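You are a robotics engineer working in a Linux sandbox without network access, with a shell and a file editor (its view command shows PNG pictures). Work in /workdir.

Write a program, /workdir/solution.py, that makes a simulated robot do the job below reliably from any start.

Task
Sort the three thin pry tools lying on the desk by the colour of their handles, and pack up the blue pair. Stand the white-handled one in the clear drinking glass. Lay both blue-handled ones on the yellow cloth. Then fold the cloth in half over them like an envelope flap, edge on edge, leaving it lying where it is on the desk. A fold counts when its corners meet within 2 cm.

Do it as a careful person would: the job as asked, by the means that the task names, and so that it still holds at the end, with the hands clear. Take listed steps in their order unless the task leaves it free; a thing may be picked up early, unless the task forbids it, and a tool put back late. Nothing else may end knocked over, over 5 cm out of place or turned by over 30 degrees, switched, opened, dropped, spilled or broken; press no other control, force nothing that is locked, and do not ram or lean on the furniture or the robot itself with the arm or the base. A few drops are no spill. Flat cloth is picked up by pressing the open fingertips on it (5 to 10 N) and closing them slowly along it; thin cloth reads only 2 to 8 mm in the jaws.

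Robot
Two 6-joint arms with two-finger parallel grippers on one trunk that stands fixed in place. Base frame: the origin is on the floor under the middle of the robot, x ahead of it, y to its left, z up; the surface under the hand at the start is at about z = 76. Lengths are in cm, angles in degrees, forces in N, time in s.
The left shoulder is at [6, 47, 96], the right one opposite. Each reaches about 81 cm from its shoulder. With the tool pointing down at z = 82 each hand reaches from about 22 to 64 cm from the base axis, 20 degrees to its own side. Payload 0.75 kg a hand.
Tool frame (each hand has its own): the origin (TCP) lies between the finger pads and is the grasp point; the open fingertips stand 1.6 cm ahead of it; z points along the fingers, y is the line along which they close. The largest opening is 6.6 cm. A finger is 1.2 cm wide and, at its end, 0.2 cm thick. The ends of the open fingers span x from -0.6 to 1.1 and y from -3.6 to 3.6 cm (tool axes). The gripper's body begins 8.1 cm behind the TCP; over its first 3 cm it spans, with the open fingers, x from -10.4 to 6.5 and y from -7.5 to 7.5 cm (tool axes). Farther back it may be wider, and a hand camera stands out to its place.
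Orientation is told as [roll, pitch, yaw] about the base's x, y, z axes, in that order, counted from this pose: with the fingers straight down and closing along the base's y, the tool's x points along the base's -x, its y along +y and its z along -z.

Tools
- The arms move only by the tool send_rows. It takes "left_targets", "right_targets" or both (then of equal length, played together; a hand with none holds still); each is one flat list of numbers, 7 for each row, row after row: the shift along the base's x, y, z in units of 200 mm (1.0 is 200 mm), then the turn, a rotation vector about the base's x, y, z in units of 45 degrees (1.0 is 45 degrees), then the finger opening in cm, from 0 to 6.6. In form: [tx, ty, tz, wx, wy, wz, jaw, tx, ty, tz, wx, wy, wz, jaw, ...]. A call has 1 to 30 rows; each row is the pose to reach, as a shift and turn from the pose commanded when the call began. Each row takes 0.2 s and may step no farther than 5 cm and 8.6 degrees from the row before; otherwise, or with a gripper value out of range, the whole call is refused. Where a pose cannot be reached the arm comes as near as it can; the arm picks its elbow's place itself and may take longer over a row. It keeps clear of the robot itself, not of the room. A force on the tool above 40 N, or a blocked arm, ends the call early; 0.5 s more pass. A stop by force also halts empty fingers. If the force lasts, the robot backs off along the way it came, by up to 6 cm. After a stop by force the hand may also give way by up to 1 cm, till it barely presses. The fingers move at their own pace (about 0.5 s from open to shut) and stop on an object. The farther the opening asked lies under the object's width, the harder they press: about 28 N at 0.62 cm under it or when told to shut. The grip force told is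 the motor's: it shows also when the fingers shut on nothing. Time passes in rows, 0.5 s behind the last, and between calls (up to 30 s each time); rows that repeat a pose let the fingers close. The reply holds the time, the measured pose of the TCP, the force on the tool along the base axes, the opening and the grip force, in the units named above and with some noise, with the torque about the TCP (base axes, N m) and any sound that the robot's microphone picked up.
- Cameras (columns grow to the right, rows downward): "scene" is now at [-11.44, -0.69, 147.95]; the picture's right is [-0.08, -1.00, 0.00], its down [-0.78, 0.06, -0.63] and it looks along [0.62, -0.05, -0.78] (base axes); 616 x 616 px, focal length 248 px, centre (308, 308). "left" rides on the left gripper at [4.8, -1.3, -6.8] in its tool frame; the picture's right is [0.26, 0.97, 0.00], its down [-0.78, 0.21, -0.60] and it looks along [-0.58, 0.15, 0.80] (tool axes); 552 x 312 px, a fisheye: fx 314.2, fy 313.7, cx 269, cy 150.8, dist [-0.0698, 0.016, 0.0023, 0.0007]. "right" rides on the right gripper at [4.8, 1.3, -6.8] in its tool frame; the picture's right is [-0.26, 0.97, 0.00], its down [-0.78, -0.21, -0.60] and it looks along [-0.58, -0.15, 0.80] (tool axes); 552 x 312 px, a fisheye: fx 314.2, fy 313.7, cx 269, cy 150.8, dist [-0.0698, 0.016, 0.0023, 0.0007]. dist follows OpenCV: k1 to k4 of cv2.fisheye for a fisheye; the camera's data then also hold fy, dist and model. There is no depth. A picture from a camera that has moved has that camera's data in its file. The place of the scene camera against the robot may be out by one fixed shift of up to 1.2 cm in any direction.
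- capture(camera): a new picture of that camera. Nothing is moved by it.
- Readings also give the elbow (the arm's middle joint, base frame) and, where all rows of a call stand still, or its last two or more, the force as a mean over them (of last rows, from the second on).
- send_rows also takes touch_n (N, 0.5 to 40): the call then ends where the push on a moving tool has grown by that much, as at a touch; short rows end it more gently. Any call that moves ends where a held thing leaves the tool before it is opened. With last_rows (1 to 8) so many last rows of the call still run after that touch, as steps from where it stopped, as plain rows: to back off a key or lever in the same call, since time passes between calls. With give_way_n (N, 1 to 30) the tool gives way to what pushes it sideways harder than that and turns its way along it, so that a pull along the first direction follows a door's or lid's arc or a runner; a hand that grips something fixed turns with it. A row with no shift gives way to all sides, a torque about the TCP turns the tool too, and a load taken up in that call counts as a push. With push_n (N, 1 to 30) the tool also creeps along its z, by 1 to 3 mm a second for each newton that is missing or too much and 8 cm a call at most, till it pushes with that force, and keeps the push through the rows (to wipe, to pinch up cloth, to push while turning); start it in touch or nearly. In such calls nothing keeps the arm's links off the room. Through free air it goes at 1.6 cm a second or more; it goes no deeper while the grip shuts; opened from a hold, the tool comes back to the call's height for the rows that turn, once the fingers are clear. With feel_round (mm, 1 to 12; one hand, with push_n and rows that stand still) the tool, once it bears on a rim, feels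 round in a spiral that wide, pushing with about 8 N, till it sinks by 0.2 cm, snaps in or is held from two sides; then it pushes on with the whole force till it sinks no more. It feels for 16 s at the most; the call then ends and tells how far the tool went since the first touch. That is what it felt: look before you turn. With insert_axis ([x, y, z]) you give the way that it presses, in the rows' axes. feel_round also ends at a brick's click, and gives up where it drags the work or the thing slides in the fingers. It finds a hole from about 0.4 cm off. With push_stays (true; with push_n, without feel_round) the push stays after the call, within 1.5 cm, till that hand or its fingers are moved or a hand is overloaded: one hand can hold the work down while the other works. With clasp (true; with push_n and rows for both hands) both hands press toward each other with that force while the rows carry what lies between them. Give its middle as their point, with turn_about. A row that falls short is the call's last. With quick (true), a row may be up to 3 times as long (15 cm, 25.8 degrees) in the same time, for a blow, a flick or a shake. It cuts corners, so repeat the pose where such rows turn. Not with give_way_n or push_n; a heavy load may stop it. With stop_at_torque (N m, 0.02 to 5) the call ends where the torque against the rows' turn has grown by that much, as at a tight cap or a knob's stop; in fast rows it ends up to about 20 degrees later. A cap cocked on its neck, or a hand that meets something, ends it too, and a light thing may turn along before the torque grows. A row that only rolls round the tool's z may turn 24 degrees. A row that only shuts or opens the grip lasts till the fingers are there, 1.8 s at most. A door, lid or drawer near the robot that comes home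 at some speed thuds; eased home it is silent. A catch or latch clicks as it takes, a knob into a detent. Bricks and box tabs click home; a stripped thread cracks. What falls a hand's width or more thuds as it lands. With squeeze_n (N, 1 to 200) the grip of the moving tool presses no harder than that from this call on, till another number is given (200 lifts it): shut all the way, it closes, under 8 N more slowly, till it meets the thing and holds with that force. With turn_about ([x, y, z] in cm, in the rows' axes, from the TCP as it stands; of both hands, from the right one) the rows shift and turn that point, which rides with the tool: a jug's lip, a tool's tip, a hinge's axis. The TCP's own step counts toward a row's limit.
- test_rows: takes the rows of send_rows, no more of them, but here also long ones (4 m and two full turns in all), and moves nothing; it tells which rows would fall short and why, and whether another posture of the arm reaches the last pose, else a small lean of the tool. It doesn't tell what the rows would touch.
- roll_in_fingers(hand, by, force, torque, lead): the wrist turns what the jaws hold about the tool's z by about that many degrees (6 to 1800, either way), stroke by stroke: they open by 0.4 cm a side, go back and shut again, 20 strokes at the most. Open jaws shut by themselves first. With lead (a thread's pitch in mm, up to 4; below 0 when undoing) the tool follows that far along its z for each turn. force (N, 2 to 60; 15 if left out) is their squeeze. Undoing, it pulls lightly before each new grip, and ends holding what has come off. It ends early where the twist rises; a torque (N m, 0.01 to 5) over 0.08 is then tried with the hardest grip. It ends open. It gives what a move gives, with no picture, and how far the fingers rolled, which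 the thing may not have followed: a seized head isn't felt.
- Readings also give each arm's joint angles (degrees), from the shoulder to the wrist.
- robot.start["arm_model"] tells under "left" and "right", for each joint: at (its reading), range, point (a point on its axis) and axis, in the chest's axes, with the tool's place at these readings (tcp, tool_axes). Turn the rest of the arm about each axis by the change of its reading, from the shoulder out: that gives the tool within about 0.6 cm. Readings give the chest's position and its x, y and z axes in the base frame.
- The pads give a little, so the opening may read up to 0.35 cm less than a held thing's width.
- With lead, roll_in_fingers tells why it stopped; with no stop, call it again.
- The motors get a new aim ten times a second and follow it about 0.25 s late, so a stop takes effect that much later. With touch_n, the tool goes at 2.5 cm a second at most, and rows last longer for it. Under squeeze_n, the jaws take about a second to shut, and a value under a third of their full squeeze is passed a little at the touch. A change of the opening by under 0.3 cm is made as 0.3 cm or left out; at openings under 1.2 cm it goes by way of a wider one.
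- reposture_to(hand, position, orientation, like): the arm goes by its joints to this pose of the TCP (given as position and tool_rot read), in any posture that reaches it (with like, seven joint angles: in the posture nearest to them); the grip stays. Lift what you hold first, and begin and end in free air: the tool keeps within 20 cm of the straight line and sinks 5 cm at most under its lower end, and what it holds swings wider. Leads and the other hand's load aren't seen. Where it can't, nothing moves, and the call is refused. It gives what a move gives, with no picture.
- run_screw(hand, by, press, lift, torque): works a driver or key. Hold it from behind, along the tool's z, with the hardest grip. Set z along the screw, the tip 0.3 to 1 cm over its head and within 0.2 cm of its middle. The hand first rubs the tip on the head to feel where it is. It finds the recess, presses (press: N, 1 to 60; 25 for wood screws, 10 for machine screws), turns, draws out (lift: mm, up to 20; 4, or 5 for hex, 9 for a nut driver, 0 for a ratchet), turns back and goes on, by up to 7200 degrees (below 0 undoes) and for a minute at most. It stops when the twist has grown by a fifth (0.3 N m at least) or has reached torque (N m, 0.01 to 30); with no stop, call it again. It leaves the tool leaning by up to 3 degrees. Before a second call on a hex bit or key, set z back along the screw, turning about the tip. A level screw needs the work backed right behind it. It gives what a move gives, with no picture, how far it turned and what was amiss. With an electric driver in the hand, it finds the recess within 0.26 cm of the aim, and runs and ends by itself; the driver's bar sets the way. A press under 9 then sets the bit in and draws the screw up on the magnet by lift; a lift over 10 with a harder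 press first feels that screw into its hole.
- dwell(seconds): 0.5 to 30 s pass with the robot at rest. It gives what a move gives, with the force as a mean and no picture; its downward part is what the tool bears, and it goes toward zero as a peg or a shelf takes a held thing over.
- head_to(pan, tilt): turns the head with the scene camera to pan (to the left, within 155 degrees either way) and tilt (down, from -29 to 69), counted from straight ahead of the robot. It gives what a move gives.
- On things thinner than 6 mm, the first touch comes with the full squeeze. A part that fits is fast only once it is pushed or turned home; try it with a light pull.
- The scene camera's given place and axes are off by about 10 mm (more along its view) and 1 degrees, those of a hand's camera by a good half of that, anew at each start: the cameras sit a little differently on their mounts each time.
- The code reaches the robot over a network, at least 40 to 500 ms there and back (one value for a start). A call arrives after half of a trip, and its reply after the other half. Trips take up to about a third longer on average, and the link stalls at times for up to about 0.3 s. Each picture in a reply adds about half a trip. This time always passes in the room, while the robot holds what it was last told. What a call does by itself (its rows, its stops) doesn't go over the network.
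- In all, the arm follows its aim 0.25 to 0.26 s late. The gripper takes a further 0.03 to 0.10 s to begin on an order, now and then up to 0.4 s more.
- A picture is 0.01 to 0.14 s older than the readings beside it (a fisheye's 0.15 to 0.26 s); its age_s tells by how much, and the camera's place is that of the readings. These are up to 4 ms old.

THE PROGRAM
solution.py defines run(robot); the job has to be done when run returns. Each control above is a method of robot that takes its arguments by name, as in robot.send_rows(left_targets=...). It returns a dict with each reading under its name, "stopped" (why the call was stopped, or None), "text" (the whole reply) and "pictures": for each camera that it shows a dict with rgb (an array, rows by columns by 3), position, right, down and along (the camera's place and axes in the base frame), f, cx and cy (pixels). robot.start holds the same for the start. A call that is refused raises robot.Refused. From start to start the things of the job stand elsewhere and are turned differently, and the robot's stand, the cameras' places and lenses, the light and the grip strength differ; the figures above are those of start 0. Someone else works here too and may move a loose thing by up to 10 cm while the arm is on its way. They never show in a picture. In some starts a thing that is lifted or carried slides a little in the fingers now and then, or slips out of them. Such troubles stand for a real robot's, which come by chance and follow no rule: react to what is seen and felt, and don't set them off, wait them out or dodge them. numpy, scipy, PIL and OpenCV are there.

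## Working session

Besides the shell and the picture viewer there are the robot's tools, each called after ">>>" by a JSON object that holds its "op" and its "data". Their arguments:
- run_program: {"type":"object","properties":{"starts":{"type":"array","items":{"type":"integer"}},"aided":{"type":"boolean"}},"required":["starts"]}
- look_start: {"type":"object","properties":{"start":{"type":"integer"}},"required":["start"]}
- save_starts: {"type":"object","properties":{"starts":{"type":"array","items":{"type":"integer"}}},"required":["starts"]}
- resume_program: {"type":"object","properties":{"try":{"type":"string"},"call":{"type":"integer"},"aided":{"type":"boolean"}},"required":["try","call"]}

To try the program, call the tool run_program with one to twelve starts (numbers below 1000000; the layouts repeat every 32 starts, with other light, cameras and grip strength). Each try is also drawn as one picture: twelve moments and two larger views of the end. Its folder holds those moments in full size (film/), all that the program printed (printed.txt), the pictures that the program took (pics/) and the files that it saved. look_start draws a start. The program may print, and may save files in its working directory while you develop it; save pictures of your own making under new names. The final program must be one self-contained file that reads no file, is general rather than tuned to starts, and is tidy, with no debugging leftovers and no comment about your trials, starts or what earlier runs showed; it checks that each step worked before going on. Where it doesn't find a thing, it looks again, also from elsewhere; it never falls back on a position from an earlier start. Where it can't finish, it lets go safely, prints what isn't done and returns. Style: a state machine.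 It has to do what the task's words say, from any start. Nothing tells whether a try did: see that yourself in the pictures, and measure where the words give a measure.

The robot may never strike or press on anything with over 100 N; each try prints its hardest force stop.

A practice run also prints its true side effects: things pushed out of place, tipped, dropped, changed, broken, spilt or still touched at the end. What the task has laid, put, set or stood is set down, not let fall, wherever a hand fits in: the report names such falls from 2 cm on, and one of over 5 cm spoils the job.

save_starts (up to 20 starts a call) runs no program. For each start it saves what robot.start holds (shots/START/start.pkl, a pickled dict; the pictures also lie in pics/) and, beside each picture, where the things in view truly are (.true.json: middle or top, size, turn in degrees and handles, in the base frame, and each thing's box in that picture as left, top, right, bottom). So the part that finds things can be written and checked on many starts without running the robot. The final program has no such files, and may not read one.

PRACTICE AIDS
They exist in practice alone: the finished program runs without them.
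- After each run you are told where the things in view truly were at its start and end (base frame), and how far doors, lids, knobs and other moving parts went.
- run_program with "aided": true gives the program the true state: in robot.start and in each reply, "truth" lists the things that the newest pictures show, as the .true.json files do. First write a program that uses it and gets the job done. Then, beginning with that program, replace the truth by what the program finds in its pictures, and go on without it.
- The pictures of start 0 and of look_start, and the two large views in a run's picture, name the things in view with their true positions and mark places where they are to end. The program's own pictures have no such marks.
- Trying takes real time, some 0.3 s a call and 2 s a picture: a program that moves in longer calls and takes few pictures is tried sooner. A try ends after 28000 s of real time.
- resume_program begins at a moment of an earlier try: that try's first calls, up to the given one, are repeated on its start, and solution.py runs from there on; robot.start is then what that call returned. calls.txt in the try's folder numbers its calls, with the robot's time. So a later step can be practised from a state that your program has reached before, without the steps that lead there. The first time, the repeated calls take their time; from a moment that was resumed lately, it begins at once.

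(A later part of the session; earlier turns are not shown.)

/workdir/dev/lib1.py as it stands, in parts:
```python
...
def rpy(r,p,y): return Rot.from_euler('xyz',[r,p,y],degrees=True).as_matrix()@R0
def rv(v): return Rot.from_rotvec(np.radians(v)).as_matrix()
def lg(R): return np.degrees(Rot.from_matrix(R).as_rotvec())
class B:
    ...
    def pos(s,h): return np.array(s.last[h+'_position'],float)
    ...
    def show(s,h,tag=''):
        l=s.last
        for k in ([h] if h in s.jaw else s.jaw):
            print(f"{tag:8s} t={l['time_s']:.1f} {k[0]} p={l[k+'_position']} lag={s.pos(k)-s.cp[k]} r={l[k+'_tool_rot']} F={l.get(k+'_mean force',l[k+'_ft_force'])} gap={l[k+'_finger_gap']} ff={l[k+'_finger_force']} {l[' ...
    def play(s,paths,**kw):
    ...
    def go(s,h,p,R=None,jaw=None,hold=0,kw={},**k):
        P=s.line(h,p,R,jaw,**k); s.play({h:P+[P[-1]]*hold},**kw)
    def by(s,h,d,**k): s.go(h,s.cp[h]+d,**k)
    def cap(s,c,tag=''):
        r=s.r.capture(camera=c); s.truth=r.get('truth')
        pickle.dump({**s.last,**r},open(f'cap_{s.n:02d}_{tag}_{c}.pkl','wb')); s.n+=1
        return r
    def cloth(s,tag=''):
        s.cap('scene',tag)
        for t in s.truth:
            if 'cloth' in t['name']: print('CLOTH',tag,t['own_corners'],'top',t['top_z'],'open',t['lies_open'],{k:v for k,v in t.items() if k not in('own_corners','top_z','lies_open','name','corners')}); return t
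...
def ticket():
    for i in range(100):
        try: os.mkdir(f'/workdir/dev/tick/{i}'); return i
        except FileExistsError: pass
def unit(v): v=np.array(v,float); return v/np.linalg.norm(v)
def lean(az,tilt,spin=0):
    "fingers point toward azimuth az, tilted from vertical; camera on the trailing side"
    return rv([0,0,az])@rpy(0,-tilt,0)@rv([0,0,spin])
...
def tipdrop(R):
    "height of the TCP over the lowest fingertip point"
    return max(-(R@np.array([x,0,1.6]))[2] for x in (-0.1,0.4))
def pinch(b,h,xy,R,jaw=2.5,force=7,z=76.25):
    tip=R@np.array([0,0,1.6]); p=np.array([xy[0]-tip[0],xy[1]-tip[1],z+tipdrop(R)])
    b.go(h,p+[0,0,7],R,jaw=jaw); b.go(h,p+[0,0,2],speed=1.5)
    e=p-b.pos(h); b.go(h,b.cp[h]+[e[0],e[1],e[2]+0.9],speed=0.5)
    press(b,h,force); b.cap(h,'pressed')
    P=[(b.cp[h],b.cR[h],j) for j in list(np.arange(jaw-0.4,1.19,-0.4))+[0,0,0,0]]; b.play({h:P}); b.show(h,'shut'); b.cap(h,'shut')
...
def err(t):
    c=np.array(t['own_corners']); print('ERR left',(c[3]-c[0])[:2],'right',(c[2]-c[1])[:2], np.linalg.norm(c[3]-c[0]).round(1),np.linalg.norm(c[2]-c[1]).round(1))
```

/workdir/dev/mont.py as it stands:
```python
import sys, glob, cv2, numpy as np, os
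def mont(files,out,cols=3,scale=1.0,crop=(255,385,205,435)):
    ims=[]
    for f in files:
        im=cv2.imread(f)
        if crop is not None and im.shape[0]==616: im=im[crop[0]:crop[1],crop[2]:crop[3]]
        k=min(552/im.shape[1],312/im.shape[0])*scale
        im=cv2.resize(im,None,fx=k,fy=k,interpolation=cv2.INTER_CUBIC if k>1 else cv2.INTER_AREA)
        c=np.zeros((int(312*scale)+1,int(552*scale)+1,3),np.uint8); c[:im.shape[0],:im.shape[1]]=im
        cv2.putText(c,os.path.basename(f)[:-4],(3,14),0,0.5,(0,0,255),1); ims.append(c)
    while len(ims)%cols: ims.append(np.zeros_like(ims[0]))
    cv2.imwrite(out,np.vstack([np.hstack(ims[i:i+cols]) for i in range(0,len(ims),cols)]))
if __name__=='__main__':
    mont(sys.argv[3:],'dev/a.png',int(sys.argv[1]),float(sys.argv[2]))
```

View /workdir/dev/a.png

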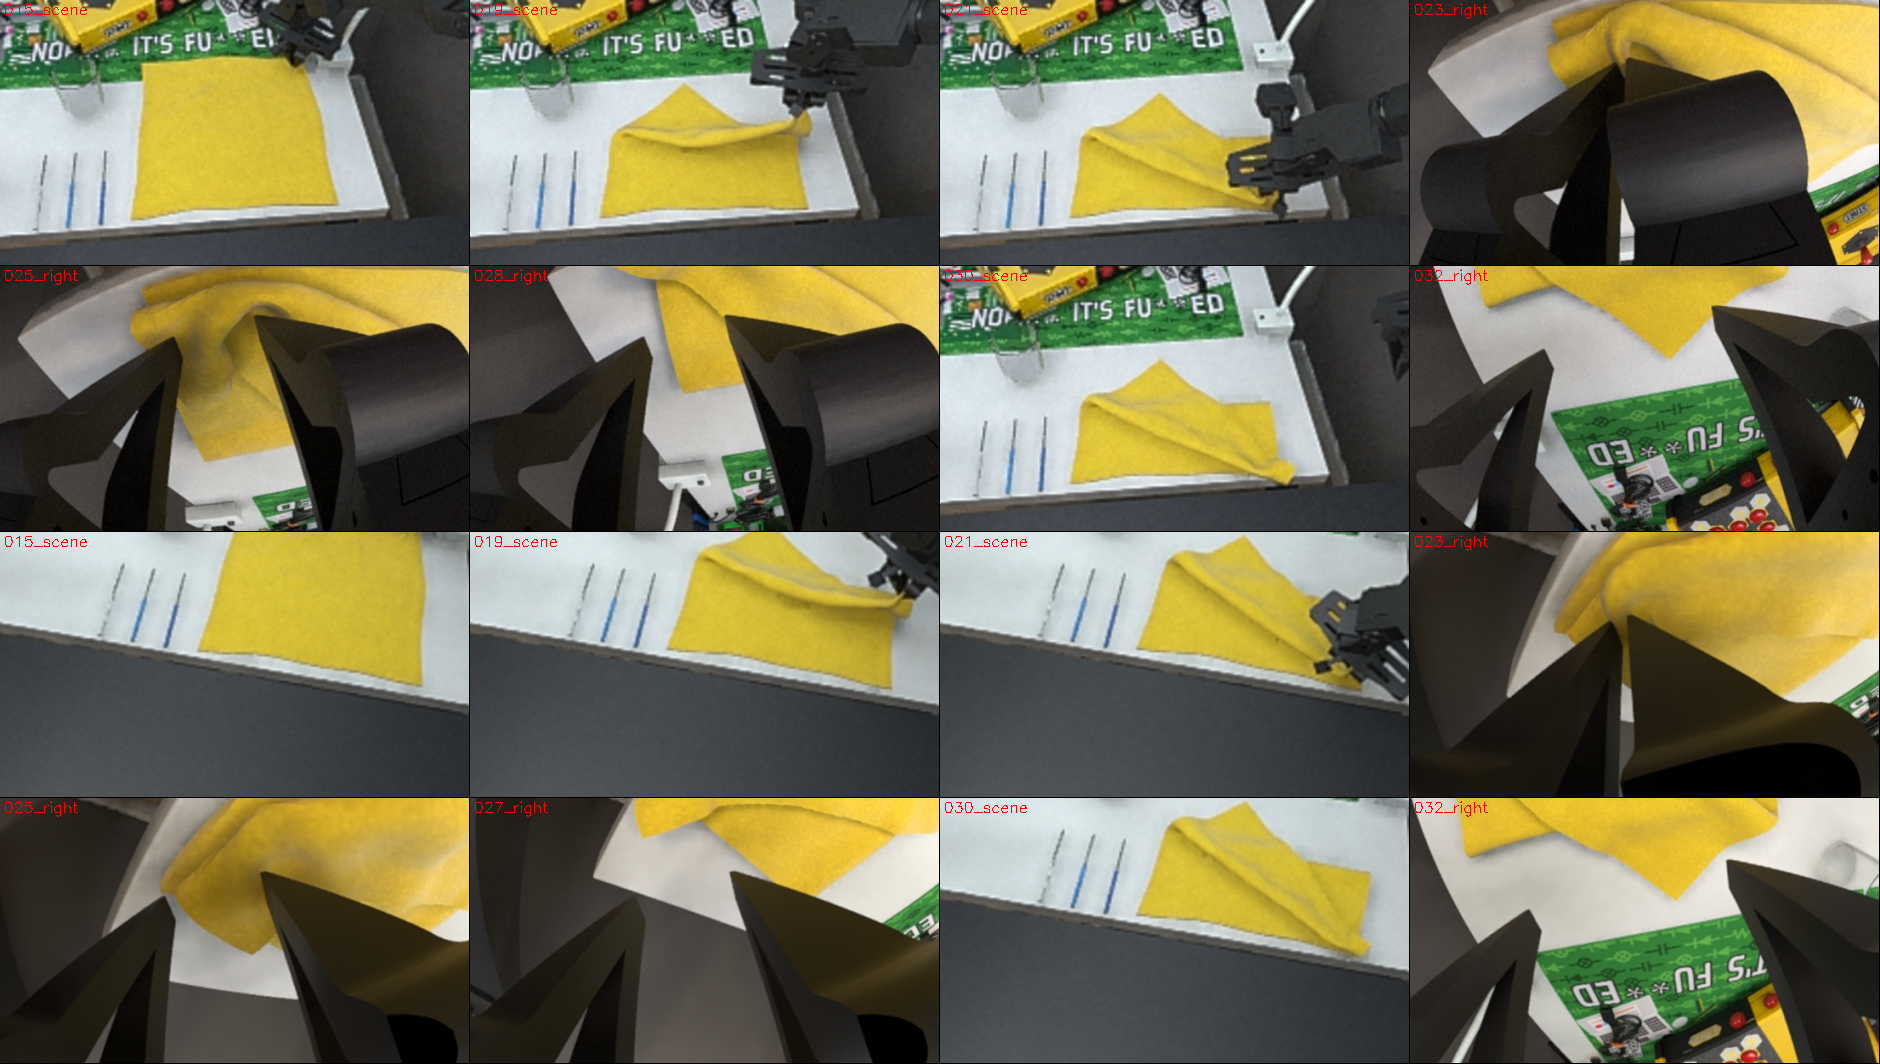

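```bash
cd /workdir && cat > dev/e4.py <<'E'
PAR=[dict(d=2.5,jaw=2.5,H=10,t1=20,az1=-45,H2=8,t2=20,az2=45,bow=0),
     dict(d=2.5,jaw=2.5,H=10,t1=20,az1=-45,H2=12,t2=20,az2=45,bow=4),
     dict(d=2.5,jaw=2.5,H=10,t1=20,az1=-45,H2=5,t2=20,az2=0,bow=4),
     dict(d=2.5,jaw=2.5,H=10,t1=20,az1=0,H2=10,t2=0,az2=90,bow=8)]
def carry(b,h,xy,R,height,zend,bow=0,speed=1.0):
    tip=R@np.array([0,0,1.6]); p1=np.array([xy[0]-tip[0],xy[1]-tip[1],zend+tipdrop(R)])
    p0=b.pos(h); Ra=b.cR[h]; w=lg(R@Ra.T); P=[]
    n=int(np.linalg.norm(p1-p0)*1.5/speed)
    side=unit([-(p1-p0)[1],(p1-p0)[0],0])*-1
    for k in range(1,n+1):
        s=k/n; u=0.5*s+0.25*(1-np.cos(np.pi*s)); sn=max(np.sin(np.pi*s),0)
        P.append((p0+(p1-p0)*u+[0,0,height*sn**0.8]+side*bow*sn,rv(w*u)@Ra,0))
    for i in range(3):
        b.play({h:P[i*n//3:(i+1)*n//3]}); b.cap('scene')
    e=p1-b.pos(h); b.go(h,b.cp[h]+e,speed=0.5); b.show(h,'there'); b.cloth('there')
def run(robot):
    k=ticket(); q=PAR[k]; print(k,q)
    b=B(robot); h='right'
    b.go('left',[25,40,105],rpy(0,0,0))
    c=np.array(b.cloth()['own_corners'])[:,:2]; d=q['d']/2**.5
    pinch(b,h,c[2]+[-d,d],lean(-45,10),q['jaw'])
    carry(b,h,c[1]+[d,d],lean(q['az1'],q['t1']),q['H'],77.2)
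    b.go(h,None,jaw=3,n=4,hold=1); b.by(h,[0,0,8],speed=1.5)
    b.go(h,[35,-15,95],rpy(0,0,0)); t=b.cloth('first'); err(t); c=np.array(t['own_corners'])[:,:2]
    pinch(b,h,c[3]+[-q['d'],0],lean(5,15),q['jaw'])
    carry(b,h,c[0]+[d,-d],lean(q['az2'],q['t2']),q['H2'],77.2,q['bow'])
    b.go(h,None,jaw=3,n=4,hold=1); b.by(h,[0,0,8],speed=1.5)
    b.go(h,[25,-35,100],rpy(0,0,0)); t=b.cloth('second'); err(t)
E
cat dev/lib1.py dev/e4.py > solution.py; rm -rf dev/tick; mkdir -m 777 dev/tick
python3 - <<'E'
s=open('/workdir/solution.py').read()
s+='''
_run=run
def run(robot):
    import sys
    with open('log.txt','w') as f:
        o=sys.stdout; sys.stdout=f
        try: _run(robot)
        finally: sys.stdout=o
'''
open('/workdir/solution.py','w').write(s)
open('/workdir/dev/quiet.py','w').write(s[s.index('\n_run=run'):])
E
```

```text
(no output)
```

>>> {"op": "run_program", "data": {"starts": [0,32,64,96], "aided": true}}

```text
start 0: the program ran to its end; ended at 74 s after 47 calls; force stops 0; side effects: none; picture: runs/010_start0/film.png
truly, at the start (base frame, cm): pry tool middle [30.3, 24.0, 76.4], turned -90.0 degrees; beaker top [47.5, 18.4, 77.2], turned -120.0 degrees; pry tool middle [30.3, 19.0, 76.4], turned -90.0 degrees; microfibre cloth middle [40.3, -7.3, 76.3], its own corners [[23.8, 9.7, 76.3], [23.5, -22.7, 76.4], [55.8, -23.5, 76.5], [56.0, 8.7, 76.7]], 100% lying open; pry tool middle [30.3, 14.0, 76.4], turned -90.0 degrees; right desk area top [40.2, -7.2, 76.0], turned -90.0 degrees; rinsing glass middle [47.5, 18.4, 80.6], turned -120.0 degrees; task lamp switch middle [54.6, -26.2, 78.8], slid to 0.0 (shut 0.0, open 0.7); joystick middle [66.9, 14.8, 89.3], turned to -0.0 degrees (shut 0.0, open -12.0); coin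 button middle [67.9, 27.0, 87.5], slid to -0.0 (shut 0.0, open 0.3); start button middle [64.6, 7.4, 81.1], slid to -0.0 (shut 0.0, open 0.3); select button middle [67.5, 2.4, 81.1], slid to -0.0 (shut 0.0, open 0.3); b button middle [72.7, 3.9, 85.8], slid to -0.0 (shut 0.0, open 0.3); arcade control panel middle [72.1, 8.9, 85.3], turned to -0.0 degrees (shut 0.0, open 75.0); screen link lead middle [78.6, 31.4, 98.8]; a button middle [74.9, 0.8, 86.0], slid to -0.0 (shut 0.0, open 0.3)
truly, at the end (base frame, cm): pry tool middle [30.3, 24.0, 76.4], turned -90.0 degrees; beaker top [47.5, 18.4, 77.2], turned -120.0 degrees; pry tool middle [30.3, 19.0, 76.4], turned -90.0 degrees; microfibre cloth middle [30.2, -5.3, 76.8], its own corners [[20.5, 9.6, 75.8], [24.3, -22.5, 76.4], [36.3, -17.0, 78.0], [21.9, 10.9, 79.0]], 47% lying open; pry tool middle [30.3, 14.0, 76.4], turned -90.0 degrees; right desk area top [40.2, -7.2, 76.0], turned -90.0 degrees; task lamp switch middle [54.6, -26.2, 78.8], slid to 0.0 (shut 0.0, open 0.7); rinsing glass middle [47.5, 18.4, 80.6], turned -120.0 degrees
truly, parts that move: task lamp switch slides from 0 (shut) to 7 (open) mm: 0 at the start, 0 to 0 on the way, 0 at the end; joystick turns from 0 (shut) to -12 (open) degrees: -0 at the start, -0 to -0 on the way, -0 at the end; coin button slides from 0 (shut) to 3 (open) mm: -0 at the start, -0 to -0 on the way, -0 at the end; start button slides from 0 (shut) to 3 (open) mm: -0 at the start, -0 to -0 on the way, -0 at the end; select button slides from 0 (shut) to 3 (open) mm: -0 at the start, -0 to -0 on the way, -0 at the end; b button slides from 0 (shut) to 3 (open) mm: -0 at the start, -0 to -0 on the way, -0 at the end; arcade control panel turns from 0 (shut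) to 75 (open) degrees: -0 at the start, -0 to -0 on the way, -0 at the end; a button slides from 0 (shut) to 3 (open) mm: -0 at the start, -0 to -0 on the way, -0 at the end

start 32: the program crashed; ended at 66 s after 38 calls; force stops 0; side effects: none; picture: runs/010_start32/film.png
truly, at the start (base frame, cm): pry tool middle [30.3, 24.0, 76.4], turned -90.0 degrees; beaker top [47.5, 18.4, 77.2], turned -120.0 degrees; pry tool middle [30.3, 19.0, 76.4], turned -90.0 degrees; microfibre cloth middle [40.3, -7.3, 76.3], its own corners [[23.8, 9.7, 76.3], [23.5, -22.7, 76.4], [55.8, -23.5, 76.5], [56.0, 8.8, 76.7]], 100% lying open; pry tool middle [30.3, 14.0, 76.4], turned -90.0 degrees; right desk area top [40.2, -7.2, 76.0], turned -90.0 degrees; coin button middle [67.9, 27.0, 87.5], slid to -0.0 (shut 0.0, open 0.3); rinsing glass middle [47.5, 18.4, 80.6], turned -120.0 degrees; nippers handle middle [60.3, 46.7, 76.7], turned to -0.0 degrees (shut 0.0, open 14.0); blue nippers middle [63.2, 45.8, 76.7], turned -129.0 degrees; circuit board middle [65.9, 39.8, 76.9], turned -38.0 degrees; joystick middle [66.9, 14.8, 89.3], turned to -0.0 degrees (shut 0.0, open -12.0); screen link lead middle [78.6, 31.4, 98.8]; video plug middle [69.1, 42.5, 76.8], turned -38.0 degrees; board power plug middle [70.2, 41.0, 76.7], turned -38.0 degrees; barrel plug middle [71.9, 36.7, 76.7], turned -139.0 degrees
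truly, at the end (base frame, cm): pry tool middle [30.3, 24.0, 76.4], turned -90.0 degrees; beaker top [47.5, 18.4, 77.2], turned -120.0 degrees; pry tool middle [30.3, 19.0, 76.4], turned -90.0 degrees; microfibre cloth middle [32.7, -9.3, 76.8], its own corners [[24.3, 9.3, 76.3], [23.4, -23.1, 76.3], [23.7, -24.8, 79.2], [47.8, -5.1, 76.5]], 54% lying open; pry tool middle [30.3, 14.0, 76.4], turned -90.0 degrees; right desk area top [40.2, -7.2, 76.0], turned -90.0 degrees; rinsing glass middle [47.5, 18.4, 80.6], turned -120.0 degrees; task lamp switch middle [54.6, -26.2, 78.8], slid to 0.0 (shut 0.0, open 0.7); b button middle [72.7, 3.9, 85.8], slid to -0.0 (shut 0.0, open 0.3); joystick middle [66.9, 14.8, 89.3], turned to -0.0 degrees (shut 0.0, open -12.0); arcade control panel middle [72.1, 8.9, 85.3], turned to -0.0 degrees (shut 0.0, open 75.0); a button middle [74.9, 0.8, 86.0], slid to -0.0 (shut 0.0, open 0.3); usb extension cable middle [73.3, -17.7, 76.9], turned 149.0 degrees; r button middle [76.2, -2.8, 85.6], slid to -0.0 (shut 0.0, open 0.3); y button middle [75.7, 5.8, 87.4], slid to -0.0 (shut 0.0, open 0.3); x button middle [77.9, 2.7, 87.5], slid to -0.0 (shut 0.0, open 0.3)
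truly, parts that move: coin button slides from 0 (shut) to 3 (open) mm: -0 at the start, -0 to -0 on the way, -0 at the end; nippers handle turns from 0 (shut) to 14 (open) degrees: -0 at the start, -0 to -0 on the way, -0 at the end; joystick turns from 0 (shut) to -12 (open) degrees: -0 at the start, -0 to -0 on the way, -0 at the end; select button slides from 0 (shut) to 3 (open) mm: -0 at the start, -0 to -0 on the way, -0 at the end; r button slides from 0 (shut) to 3 (open) mm: -0 at the start, -0 to -0 on the way, -0 at the end; a button slides from 0 (shut) to 3 (open) mm: -0 at the start, -0 to -0 on the way, -0 at the end; start button slides from 0 (shut) to 3 (open) mm: -0 at the start, -0 to -0 on the way, -0 at the end; b button slides from 0 (shut) to 3 (open) mm: -0 at the start, -0 to -0 on the way, -0 at the end
Traceback (most recent call last):
  File "solution.py", line 121, in run
    try: _run(robot)
         ~~~~^^^^^^^
  File "solution.py", line 112, in run
    carry(b,h,c[0]+[d,-d],lean(q['az2'],q['t2']),q['H2'],77.2,q['bow'])
    ~~~~~^^^^^^^^^^^^^^^^^^^^^^^^^^^^^^^^^^^^^^^^^^^^^^^^^^^^^^^^^^^^^^
  File "solution.py", line 100, in carry
    b.play({h:P[i*n//3:(i+1)*n//3]}); b.cap('scene')
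    ~~~~~~^^^^^^^^^^^^^^^^^^^^^^^^^^
  File "solution.py", line 28, in play
    s.last=dict(s.r.send_rows(**a,**kw))
                ~~~~~~~~~~~~~^^^^^^^^^^
Refused: row 1 steps farther than a row can; nothing moved

start 64: the program crashed; ended at 48 s after 38 calls; force stops 0; side effects: none; picture: runs/010_start64/film.png
truly, at the start (base frame, cm): pry tool middle [30.3, 24.0, 76.4], turned -90.0 degrees; beaker top [47.5, 18.4, 77.2], turned -120.0 degrees; pry tool middle [30.3, 19.0, 76.4], turned -90.0 degrees; microfibre cloth middle [40.3, -7.3, 76.3], its own corners [[23.8, 9.7, 76.3], [23.5, -22.7, 76.4], [55.8, -23.5, 76.5], [56.0, 8.7, 76.7]], 100% lying open; pry tool middle [30.3, 14.0, 76.4], turned -90.0 degrees; right desk area top [40.2, -7.2, 76.0], turned -90.0 degrees; rinsing glass middle [47.5, 18.4, 80.6], turned -120.0 degrees; coin button middle [67.9, 27.0, 87.5], slid to -0.0 (shut 0.0, open 0.3); joystick middle [66.9, 14.8, 89.3], turned to -0.0 degrees (shut 0.0, open -12.0); start button middle [64.6, 7.4, 81.1], slid to -0.0 (shut 0.0, open 0.3); select button middle [67.5, 2.4, 81.1], slid to -0.0 (shut 0.0, open 0.3); nippers handle middle [60.3, 46.7, 76.7], turned to -0.0 degrees (shut 0.0, open 14.0); blue nippers middle [63.2, 45.8, 76.7], turned -129.0 degrees; circuit board middle [65.9, 39.8, 76.9], turned -38.0 degrees; b button middle [72.7, 3.9, 85.8], slid to -0.0 (shut 0.0, open 0.3); screen link lead middle [78.6, 31.4, 98.8]
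truly, at the end (base frame, cm): pry tool middle [30.3, 24.0, 76.4], turned -90.0 degrees; beaker top [47.5, 18.4, 77.2], turned -120.0 degrees; pry tool middle [30.3, 19.0, 76.4], turned -90.0 degrees; microfibre cloth middle [33.3, -8.5, 76.8], its own corners [[24.4, 9.6, 76.3], [23.6, -22.6, 76.3], [24.4, -23.3, 79.3], [48.4, -4.0, 76.5]], 55% lying open; pry tool middle [30.3, 14.0, 76.4], turned -90.0 degrees; right desk area top [40.2, -7.2, 76.0], turned -90.0 degrees; rinsing glass middle [47.5, 18.4, 80.6], turned -120.0 degrees; task lamp switch middle [54.6, -26.2, 78.8], slid to 0.0 (shut 0.0, open 0.7); b button middle [72.7, 3.9, 85.8], slid to -0.0 (shut 0.0, open 0.3); joystick middle [66.9, 14.8, 89.3], turned to -0.0 degrees (shut 0.0, open -12.0); arcade control panel middle [72.1, 8.9, 85.3], turned to -0.0 degrees (shut 0.0, open 75.0); usb extension cable middle [73.3, -17.7, 76.9], turned 149.0 degrees; y button middle [75.7, 5.8, 87.4], slid to -0.0 (shut 0.0, open 0.3); x button middle [77.9, 2.7, 87.5], slid to -0.0 (shut 0.0, open 0.3); coin button middle [67.9, 27.0, 87.5], slid to -0.0 (shut 0.0, open 0.3); arcade cabinet middle [75.9, 10.3, 95.9], turned -60.0 degrees
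truly, parts that move: coin button slides from 0 (shut) to 3 (open) mm: -0 at the start, -0 to -0 on the way, -0 at the end; joystick turns from 0 (shut) to -12 (open) degrees: -0 at the start, -0 to -0 on the way, -0 at the end; start button slides from 0 (shut) to 3 (open) mm: -0 at the start, -0 to -0 on the way, -0 at the end; select button slides from 0 (shut) to 3 (open) mm: -0 at the start, -0 to -0 on the way, -0 at the end; nippers handle turns from 0 (shut) to 14 (open) degrees: -0 at the start, -0 to -0 on the way, -0 at the end; b button slides from 0 (shut) to 3 (open) mm: -0 at the start, -0 to -0 on the way, -0 at the end; arcade control panel turns from 0 (shut) to 75 (open) degrees: -0 at the start, -0 to -0 on the way, -0 at the end; a button slides from 0 (shut) to 3 (open) mm: -0 at the start, -0 to -0 on the way, -0 at the end
Traceback (most recent call last):
  File "solution.py", line 121, in run
    try: _run(robot)
         ~~~~^^^^^^^
  File "solution.py", line 112, in run
    carry(b,h,c[0]+[d,-d],lean(q['az2'],q['t2']),q['H2'],77.2,q['bow'])
    ~~~~~^^^^^^^^^^^^^^^^^^^^^^^^^^^^^^^^^^^^^^^^^^^^^^^^^^^^^^^^^^^^^^
  File "solution.py", line 100, in carry
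    b.play({h:P[i*n//3:(i+1)*n//3]}); b.cap('scene')
    ~~~~~~^^^^^^^^^^^^^^^^^^^^^^^^^^
  File "solution.py", line 28, in play
    s.last=dict(s.r.send_rows(**a,**kw))
                ~~~~~~~~~~~~~^^^^^^^^^^
Refused: row 1 steps farther than a row can; nothing moved

start 96: the program crashed; ended at 62 s after 38 calls; force stops 0; side effects: none; picture: runs/010_start96/film.png
truly, at the start (base frame, cm): pry tool middle [30.3, 24.0, 76.4], turned -90.0 degrees; pry tool middle [30.3, 19.0, 76.4], turned -90.0 degrees; microfibre cloth middle [40.3, -7.3, 76.3], its own corners [[23.8, 9.7, 76.3], [23.5, -22.7, 76.4], [55.8, -23.5, 76.5], [56.0, 8.7, 76.7]], 100% lying open; pry tool middle [30.3, 14.0, 76.4], turned -90.0 degrees; right desk area top [40.2, -7.2, 76.0], turned -90.0 degrees; rinsing glass middle [47.5, 18.4, 80.6], turned -120.0 degrees; joystick middle [66.9, 14.8, 89.3], turned to -0.0 degrees (shut 0.0, open -12.0); coin button middle [67.9, 27.0, 87.5], slid to -0.0 (shut 0.0, open 0.3); task lamp switch middle [54.6, -26.2, 78.8], slid to 0.0 (shut 0.0, open 0.7); start button middle [64.6, 7.4, 81.1], slid to -0.0 (shut 0.0, open 0.3); select button middle [67.5, 2.4, 81.1], slid to -0.0 (shut 0.0, open 0.3); arcade control panel middle [72.1, 8.9, 85.3], turned to -0.0 degrees (shut 0.0, open 75.0); circuit board middle [65.9, 39.8, 76.9], turned -38.0 degrees; nippers handle middle [60.3, 46.7, 76.7], turned to -0.0 degrees (shut 0.0, open 14.0); blue nippers middle [63.2, 45.8, 76.7], turned -129.0 degrees; b button middle [72.7, 3.9, 85.8], slid to -0.0 (shut 0.0, open 0.3)
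truly, at the end (base frame, cm): pry tool middle [30.3, 24.0, 76.4], turned -90.0 degrees; beaker top [47.5, 18.4, 77.2], turned -120.0 degrees; pry tool middle [30.3, 19.0, 76.4], turned -90.0 degrees; microfibre cloth middle [33.3, -8.5, 76.8], its own corners [[24.2, 9.5, 76.3], [23.7, -22.6, 76.3], [24.4, -23.3, 79.2], [48.5, -3.9, 76.5]], 55% lying open; pry tool middle [30.3, 14.0, 76.4], turned -90.0 degrees; right desk area top [40.2, -7.2, 76.0], turned -90.0 degrees; rinsing glass middle [47.5, 18.4, 80.6], turned -120.0 degrees; task lamp switch middle [54.6, -26.2, 78.8], slid to 0.0 (shut 0.0, open 0.7); joystick middle [66.9, 14.8, 89.3], turned to -0.0 degrees (shut 0.0, open -12.0); b button middle [72.7, 3.9, 85.8], slid to -0.0 (shut 0.0, open 0.3); arcade control panel middle [72.1, 8.9, 85.3], turned to -0.0 degrees (shut 0.0, open 75.0); a button middle [74.9, 0.8, 86.0], slid to -0.0 (shut 0.0, open 0.3); r button middle [76.2, -2.8, 85.6], slid to -0.0 (shut 0.0, open 0.3); usb extension cable middle [73.3, -17.7, 76.9], turned 149.0 degrees; y button middle [75.7, 5.8, 87.4], slid to -0.0 (shut 0.0, open 0.3); x button middle [77.9, 2.7, 87.5], slid to -0.0 (shut 0.0, open 0.3)
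truly, parts that move: joystick turns from 0 (shut) to -12 (open) degrees: -0 at the start, -0 to -0 on the way, -0 at the end; coin button slides from 0 (shut) to 3 (open) mm: -0 at the start, -0 to -0 on the way, -0 at the end; task lamp switch slides from 0 (shut) to 7 (open) mm: 0 at the start, 0 to 0 on the way, 0 at the end; start button slides from 0 (shut) to 3 (open) mm: -0 at the start, -0 to -0 on the way, -0 at the end; select button slides from 0 (shut) to 3 (open) mm: -0 at the start, -0 to -0 on the way, -0 at the end; arcade control panel turns from 0 (shut) to 75 (open) degrees: -0 at the start, -0 to -0 on the way, -0 at the end; nippers handle turns from 0 (shut) to 14 (open) degrees: -0 at the start, -0 to -0 on the way, -0 at the end; b button slides from 0 (shut) to 3 (open) mm: -0 at the start, -0 to -0 on the way, -0 at the end
Traceback (most recent call last):
  File "solution.py", line 121, in run
    try: _run(robot)
         ~~~~^^^^^^^
  File "solution.py", line 112, in run
    carry(b,h,c[0]+[d,-d],lean(q['az2'],q['t2']),q['H2'],77.2,q['bow'])
    ~~~~~^^^^^^^^^^^^^^^^^^^^^^^^^^^^^^^^^^^^^^^^^^^^^^^^^^^^^^^^^^^^^^
  File "solution.py", line 100, in carry
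    b.play({h:P[i*n//3:(i+1)*n//3]}); b.cap('scene')
    ~~~~~~^^^^^^^^^^^^^^^^^^^^^^^^^^
  File "solution.py", line 28, in play
    s.last=dict(s.r.send_rows(**a,**kw))
                ~~~~~~~~~~~~~^^^^^^^^^^
Refused: row 1 steps farther than a row can; nothing moved
```

```bash
cd /workdir; cut -c1-190 runs/010_start0/log.txt; tail -n 4 runs/010_start64/log.txt | cut -c1-190; python3 dev/mont.py 4 0.85 $(for s in 0; do ls runs/010_start$s/pics/*.png | grep -v 000_ | tail -n 8 ; done)
```

```text
2 {'d': 2.5, 'jaw': 2.5, 'H': 10, 't1': 20, 'az1': -45, 'H2': 5, 't2': 20, 'az2': 0, 'bow': 4}
CLOTH  [[23.8, 9.7, 76.3], [23.5, -22.7, 76.4], [55.8, -23.5, 76.5], [56.0, 8.7, 76.7]] top 76.8 open 1.0 {'centre': [40.3, -7.3, 76.3]}
pressed  t=12.5 r p=[53.88, -21.56, 78.18] lag=[-0.18  0.13  1.42] r=[1.2, -10.8, -44.7] F=[1.09, 1.97, 12.59] gap=2.55 ff=0.9 
   press f 7.7 lag 0.64 steps 2
shut     t=20.0 r p=[53.96, -21.6, 78.2] lag=[-0.1   0.09  1.44] r=[1.0, -10.8, -44.8] F=[-15.83, -8.74, 11.77] gap=0.48 ff=7.5 
there    t=32.1 r p=[24.85, -20.55, 78.91] lag=[0.06 0.09 1.25] r=[1.1, -20.9, -45.1] F=[2.5, 4.0, 6.8] gap=0.41 ff=6.0 
CLOTH there [[24.2, 9.5, 76.3], [23.6, -22.7, 76.3], [26.6, -22.5, 78.2], [48.2, -4.3, 76.5]] top 78.9 open 0.55 {'centre': [33.1, -8.6, 76.8]}
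CLOTH first [[24.2, 9.6, 76.3], [23.8, -22.6, 76.4], [22.9, -22.5, 79.5], [48.3, -4.3, 76.5]] top 79.5 open 0.55 {'centre': [33.2, -8.5, 76.8]}
ERR left [ 24.1 -13.9] right [-0.9  0.1] 27.8 3.2
pressed  t=48.5 r p=[45.47, -4.28, 77.96] lag=[-0.05 -0.12  1.42] r=[1.1, -15.9, 5.0] F=[-6.78, -8.34, 11.45] gap=2.41 ff=0.6 
   press f 6.6 lag 0.89 steps 3
shut     t=55.7 r p=[45.58, -4.17, 77.93] lag=[ 0.06 -0.01  1.39] r=[1.0, -16.1, 5.2] F=[-10.87, -14.11, 10.83] gap=0.37 ff=3.3 
there    t=66.1 r p=[25.01, 7.83, 79.26] lag=[ 0.08 -0.57  0.1 ] r=[-0.3, -20.5, 0.5] F=[-4.4, -25.0, 2.2] gap=0.18 ff=28.5 
CLOTH there [[20.5, 9.7, 76.0], [24.3, -22.5, 76.4], [36.3, -17.0, 78.0], [26.8, 8.4, 79.2]] top 79.2 open 0.47 {'centre': [30.3, -5.3, 76.8]}
CLOTH second [[20.5, 9.6, 75.8], [24.3, -22.5, 76.4], [36.3, -17.0, 78.0], [21.9, 10.9, 79.0]] top 79.3 open 0.47 {'centre': [30.2, -5.3, 76.8]}
ERR left [1.4 1.3] right [12.   5.5] 3.7 13.3
pressed  t=43.0 r p=[45.32, -4.29, 77.95] lag=[ 0.03 -0.11  1.49] r=[1.4, -15.8, 5.0] F=[-4.68, -5.38, 10.71] gap=2.41 ff=0.9 
   press f 5.7 lag 0.7 steps 3
shut     t=46.0 r p=[45.37, -4.26, 77.93] lag=[ 0.08 -0.08  1.47] r=[1.3, -16.0, 5.2] F=[-3.82, -5.4, 10.22] gap=0.21 ff=26.0 
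STOP stopped in row 5 (right hand): the held thing left the tool; the commanded pose is now the measured one
```

View /workdir/dev/a.png

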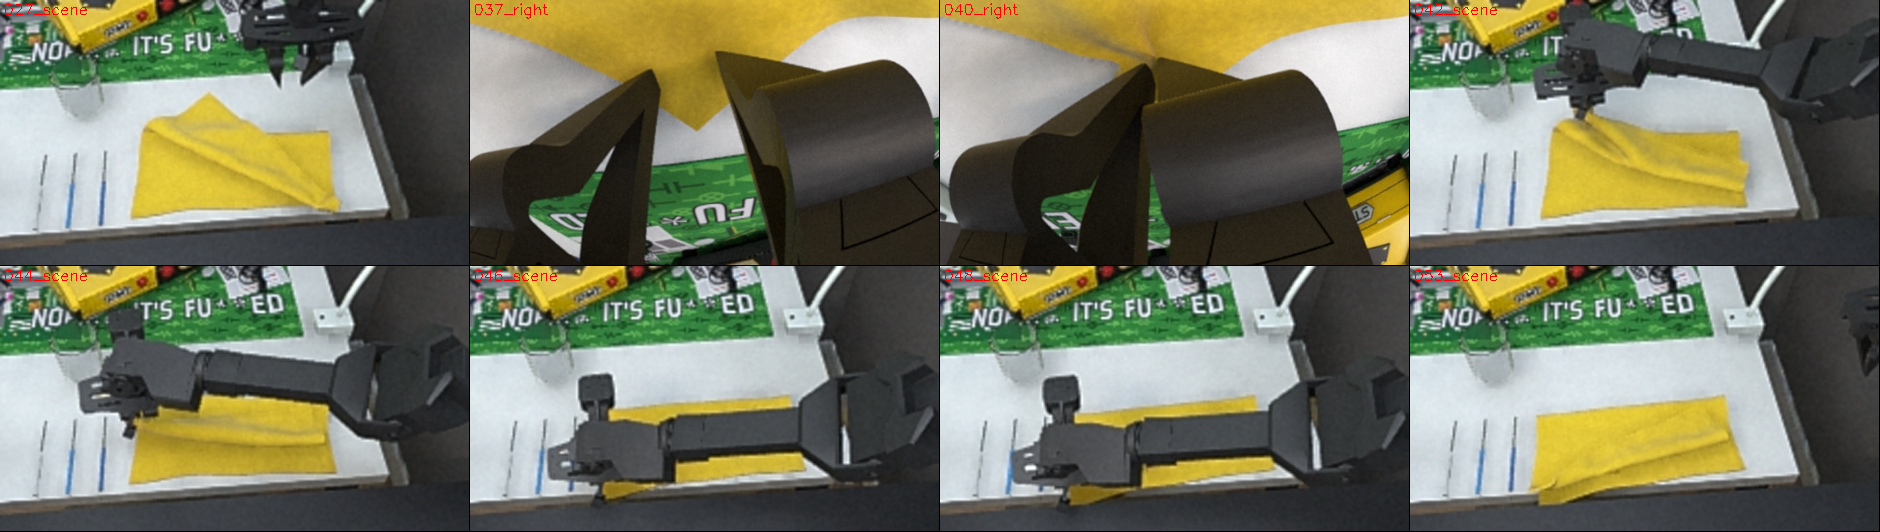

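```bash
cd /workdir
cat > dev/cam.py <<'E'
import numpy as np, cv2, pickle, json
from scipy.spatial.transform import Rotation as Rot
from scipy.optimize import least_squares
np.set_printoptions(precision=2, suppress=True, linewidth=200)
R0=np.diag([-1.,1,-1])
def rpy(r,p,y): return Rot.from_euler('xyz',[r,p,y],degrees=True).as_matrix()@R0
def rv(v): return Rot.from_rotvec(np.radians(v)).as_matrix()
def axes(p): return np.array([p['right'],p['down'],p['along']]).T
def projc(p,X):
    X=np.atleast_2d(X)
    if 'dist' in p:
        r=np.hypot(X[:,0],X[:,1])+1e-12; th=np.arctan2(r,X[:,2]); k=p['dist']
        td=th*(1+k[0]*th**2+k[1]*th**4+k[2]*th**6+k[3]*th**8)
        return np.c_[p['f']*td*X[:,0]/r+p['cx'],p['fy']*td*X[:,1]/r+p['cy']]
    return np.c_[p['f']*X[:,0]/X[:,2]+p['cx'],p['f']*X[:,1]/X[:,2]+p['cy']]
def proj(p,X): return projc(p,(np.atleast_2d(X)-p['position'])@axes(p))
E
cat > dev/t1.py <<'E'
import sys; sys.path.insert(0,'dev')
from cam import *
rows=[];ims=[]
for i in range(32):
    s=pickle.load(open(f'shots/{i}/start.pkl','rb'))
    for h in ('left','right'):
        p=s['pictures'][h]; R=rpy(*s[h+'_tool_rot']); P=np.array(s[h+'_position'])
        if i<4: print(i,h,R.T@(p['position']-P),R.T@p['along'],p['f'],p['cx'],p['cy'],p['dist'])
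        tips=proj(p,P+np.array([[0.3,-3.35,1.6],[0.3,3.35,1.6]])@R.T)
        im=p['rgb'][:,:,::-1].copy()
        for t in tips: cv2.circle(im,tuple(np.round(t).astype(int)),3,(0,0,255),-1)
        for t in json.load(open(f'shots/{i}/pics/000_{h}.true.json'))['things']:
            if 'corners' in t and 'cloth' in t['name']:
                for q in proj(p,np.array(t['corners'])): cv2.circle(im,tuple(np.round(q).astype(int)),3,(255,0,255),-1)
            if 'button' in t['name'] or 'joyst' in t['name']:
                q=proj(p,np.array(t['centre']))[0]; cv2.circle(im,tuple(np.round(q).astype(int)),3,(255,255,0),-1)
        ims.append(im)
cv2.imwrite('dev/a.png',np.vstack([np.hstack(ims[j*4+2:j*4+6]) for j in range(3)]))
E
python3 dev/t1.py
```

```text
0 left [ 4.85 -1.19 -6.9 ] [-0.58  0.15  0.8 ] 314.2 269.0 150.8 [-0.07  0.02  0.    0.  ]
0 right [ 4.75  1.44 -6.76] [-0.58 -0.15  0.8 ] 314.2 269.0 150.8 [-0.07  0.02  0.    0.  ]
1 left [ 4.75 -1.35 -6.93] [-0.58  0.15  0.8 ] 314.2 269.0 150.8 [-0.07  0.02  0.    0.  ]
1 right [ 4.94  1.15 -6.77] [-0.58 -0.15  0.8 ] 314.2 269.0 150.8 [-0.07  0.02  0.    0.  ]
2 left [ 4.73 -1.17 -6.91] [-0.58  0.15  0.8 ] 314.2 269.0 150.8 [-0.07  0.02  0.    0.  ]
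2 right [ 4.56  1.28 -6.77] [-0.58 -0.15  0.8 ] 314.2 269.0 150.8 [-0.07  0.02  0.    0.  ]
3 left [ 4.78 -1.19 -6.88] [-0.58  0.15  0.8 ] 314.2 269.0 150.8 [-0.07  0.02  0.    0.  ]
3 right [ 4.62  1.33 -6.77] [-0.58 -0.15  0.8 ] 314.2 269.0 150.8 [-0.07  0.02  0.    0.  ]
```

View /workdir/dev/a.png

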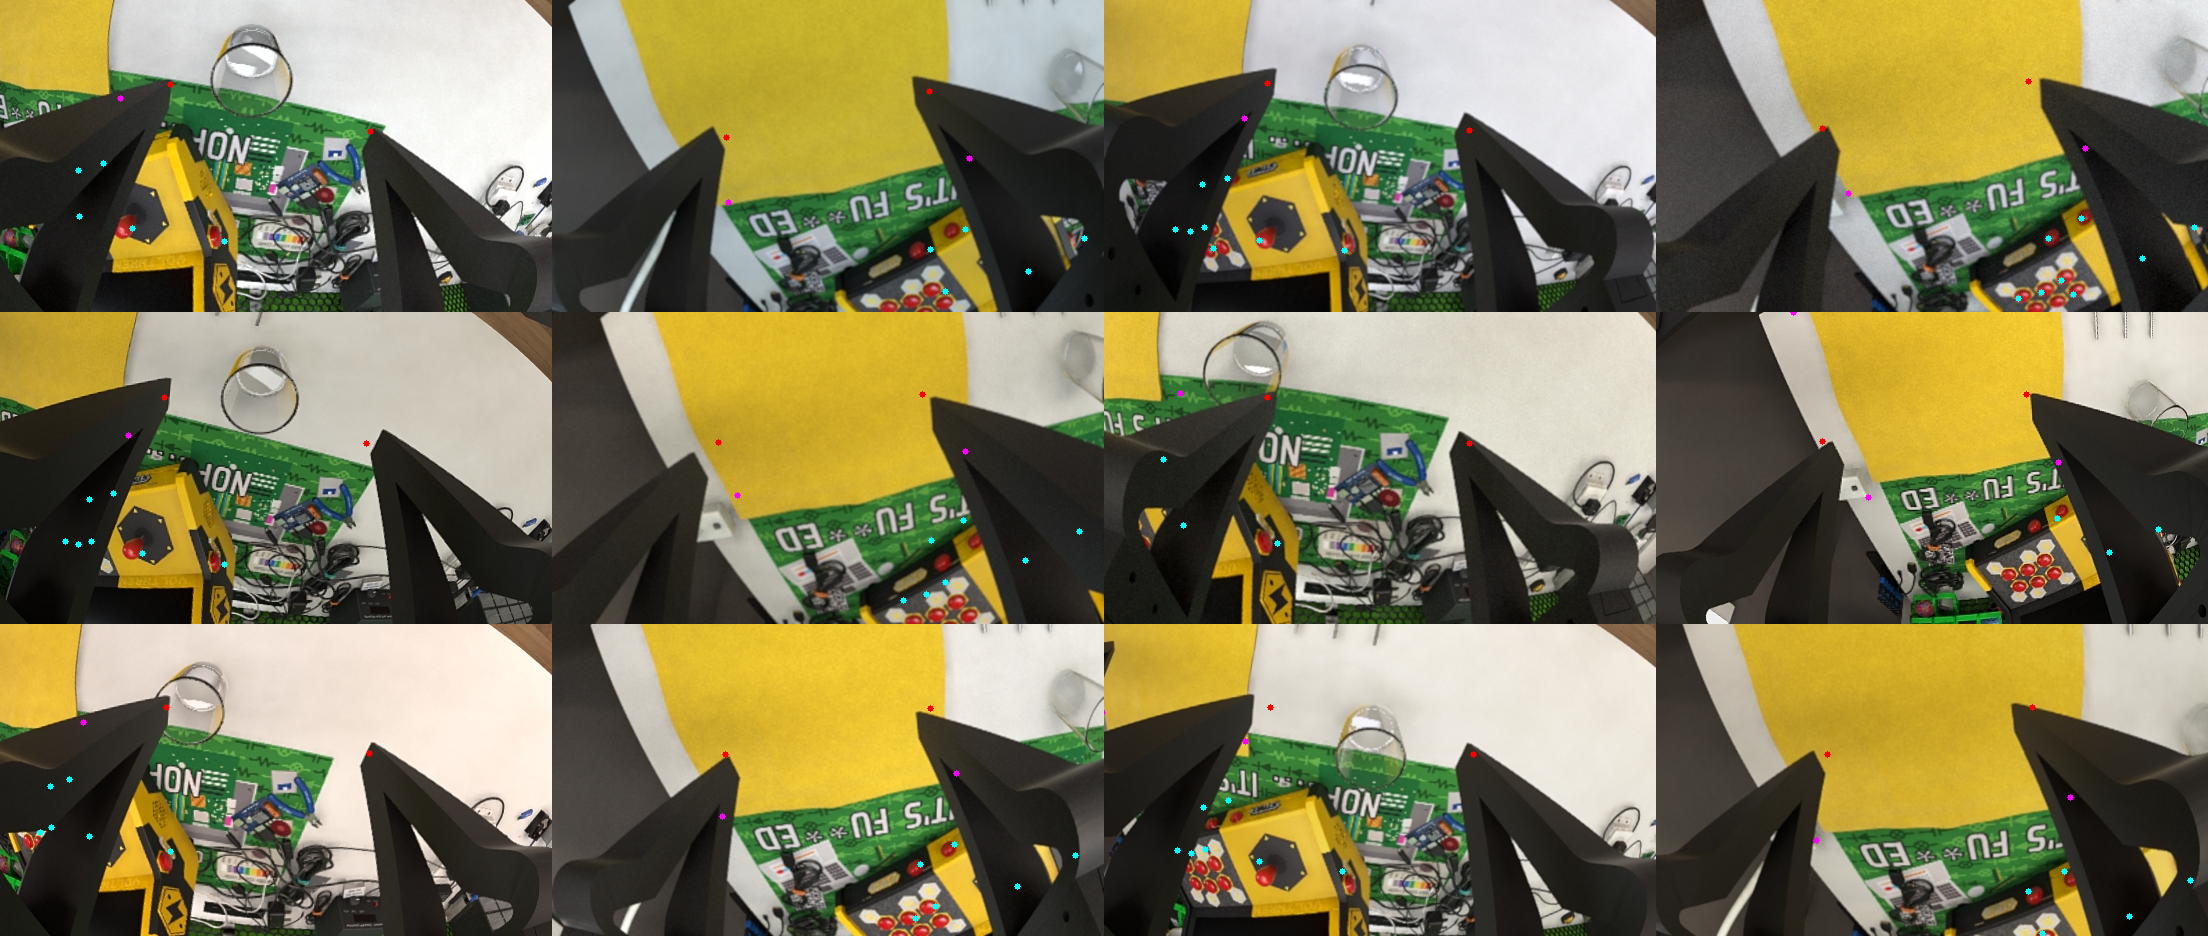

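```bash
cd /workdir && cat > dev/e6.py <<'E'
def run(robot):
    b=B(robot); h='right'
    b.go('left',[22,45,108],rpy(0,0,0))
    b.cap('scene')
    for p,az,t in [([35,-5,100],0,0),([42,-5,100],0,0),([42,-15,100],0,0),([35,-15,100],0,0),([35,-15,90],0,0),([35,-5,90],0,0),([45,-5,90],0,15),([45,-5,82],0,15),([45,-5,90],0,15),
        ([53,-20,88],-20,10),([50,-15,88],30,10),([50,-15,88],70,0),([40,0,92],40,20),([26,7,90],0,15),([26,7,90],-30,0),([26,-20,90],0,15),([26,-20,90],30,0),([35,-5,100],0,0),([35,-5,100],0,25),([35,-5,100],0,0),([35,-5,100],0,-15),([35,-5,100],0,0),([35,-5,100],30,0),([35,-5,100],0,0),([35,-5,100],-30,0),([35,-5,100],0,0)]:
        b.go(h,p,lean(az,t),hold=1); b.cap(h)
E
cat dev/lib1.py dev/e6.py dev/quiet.py > solution.py
```

```text
(no output)
```

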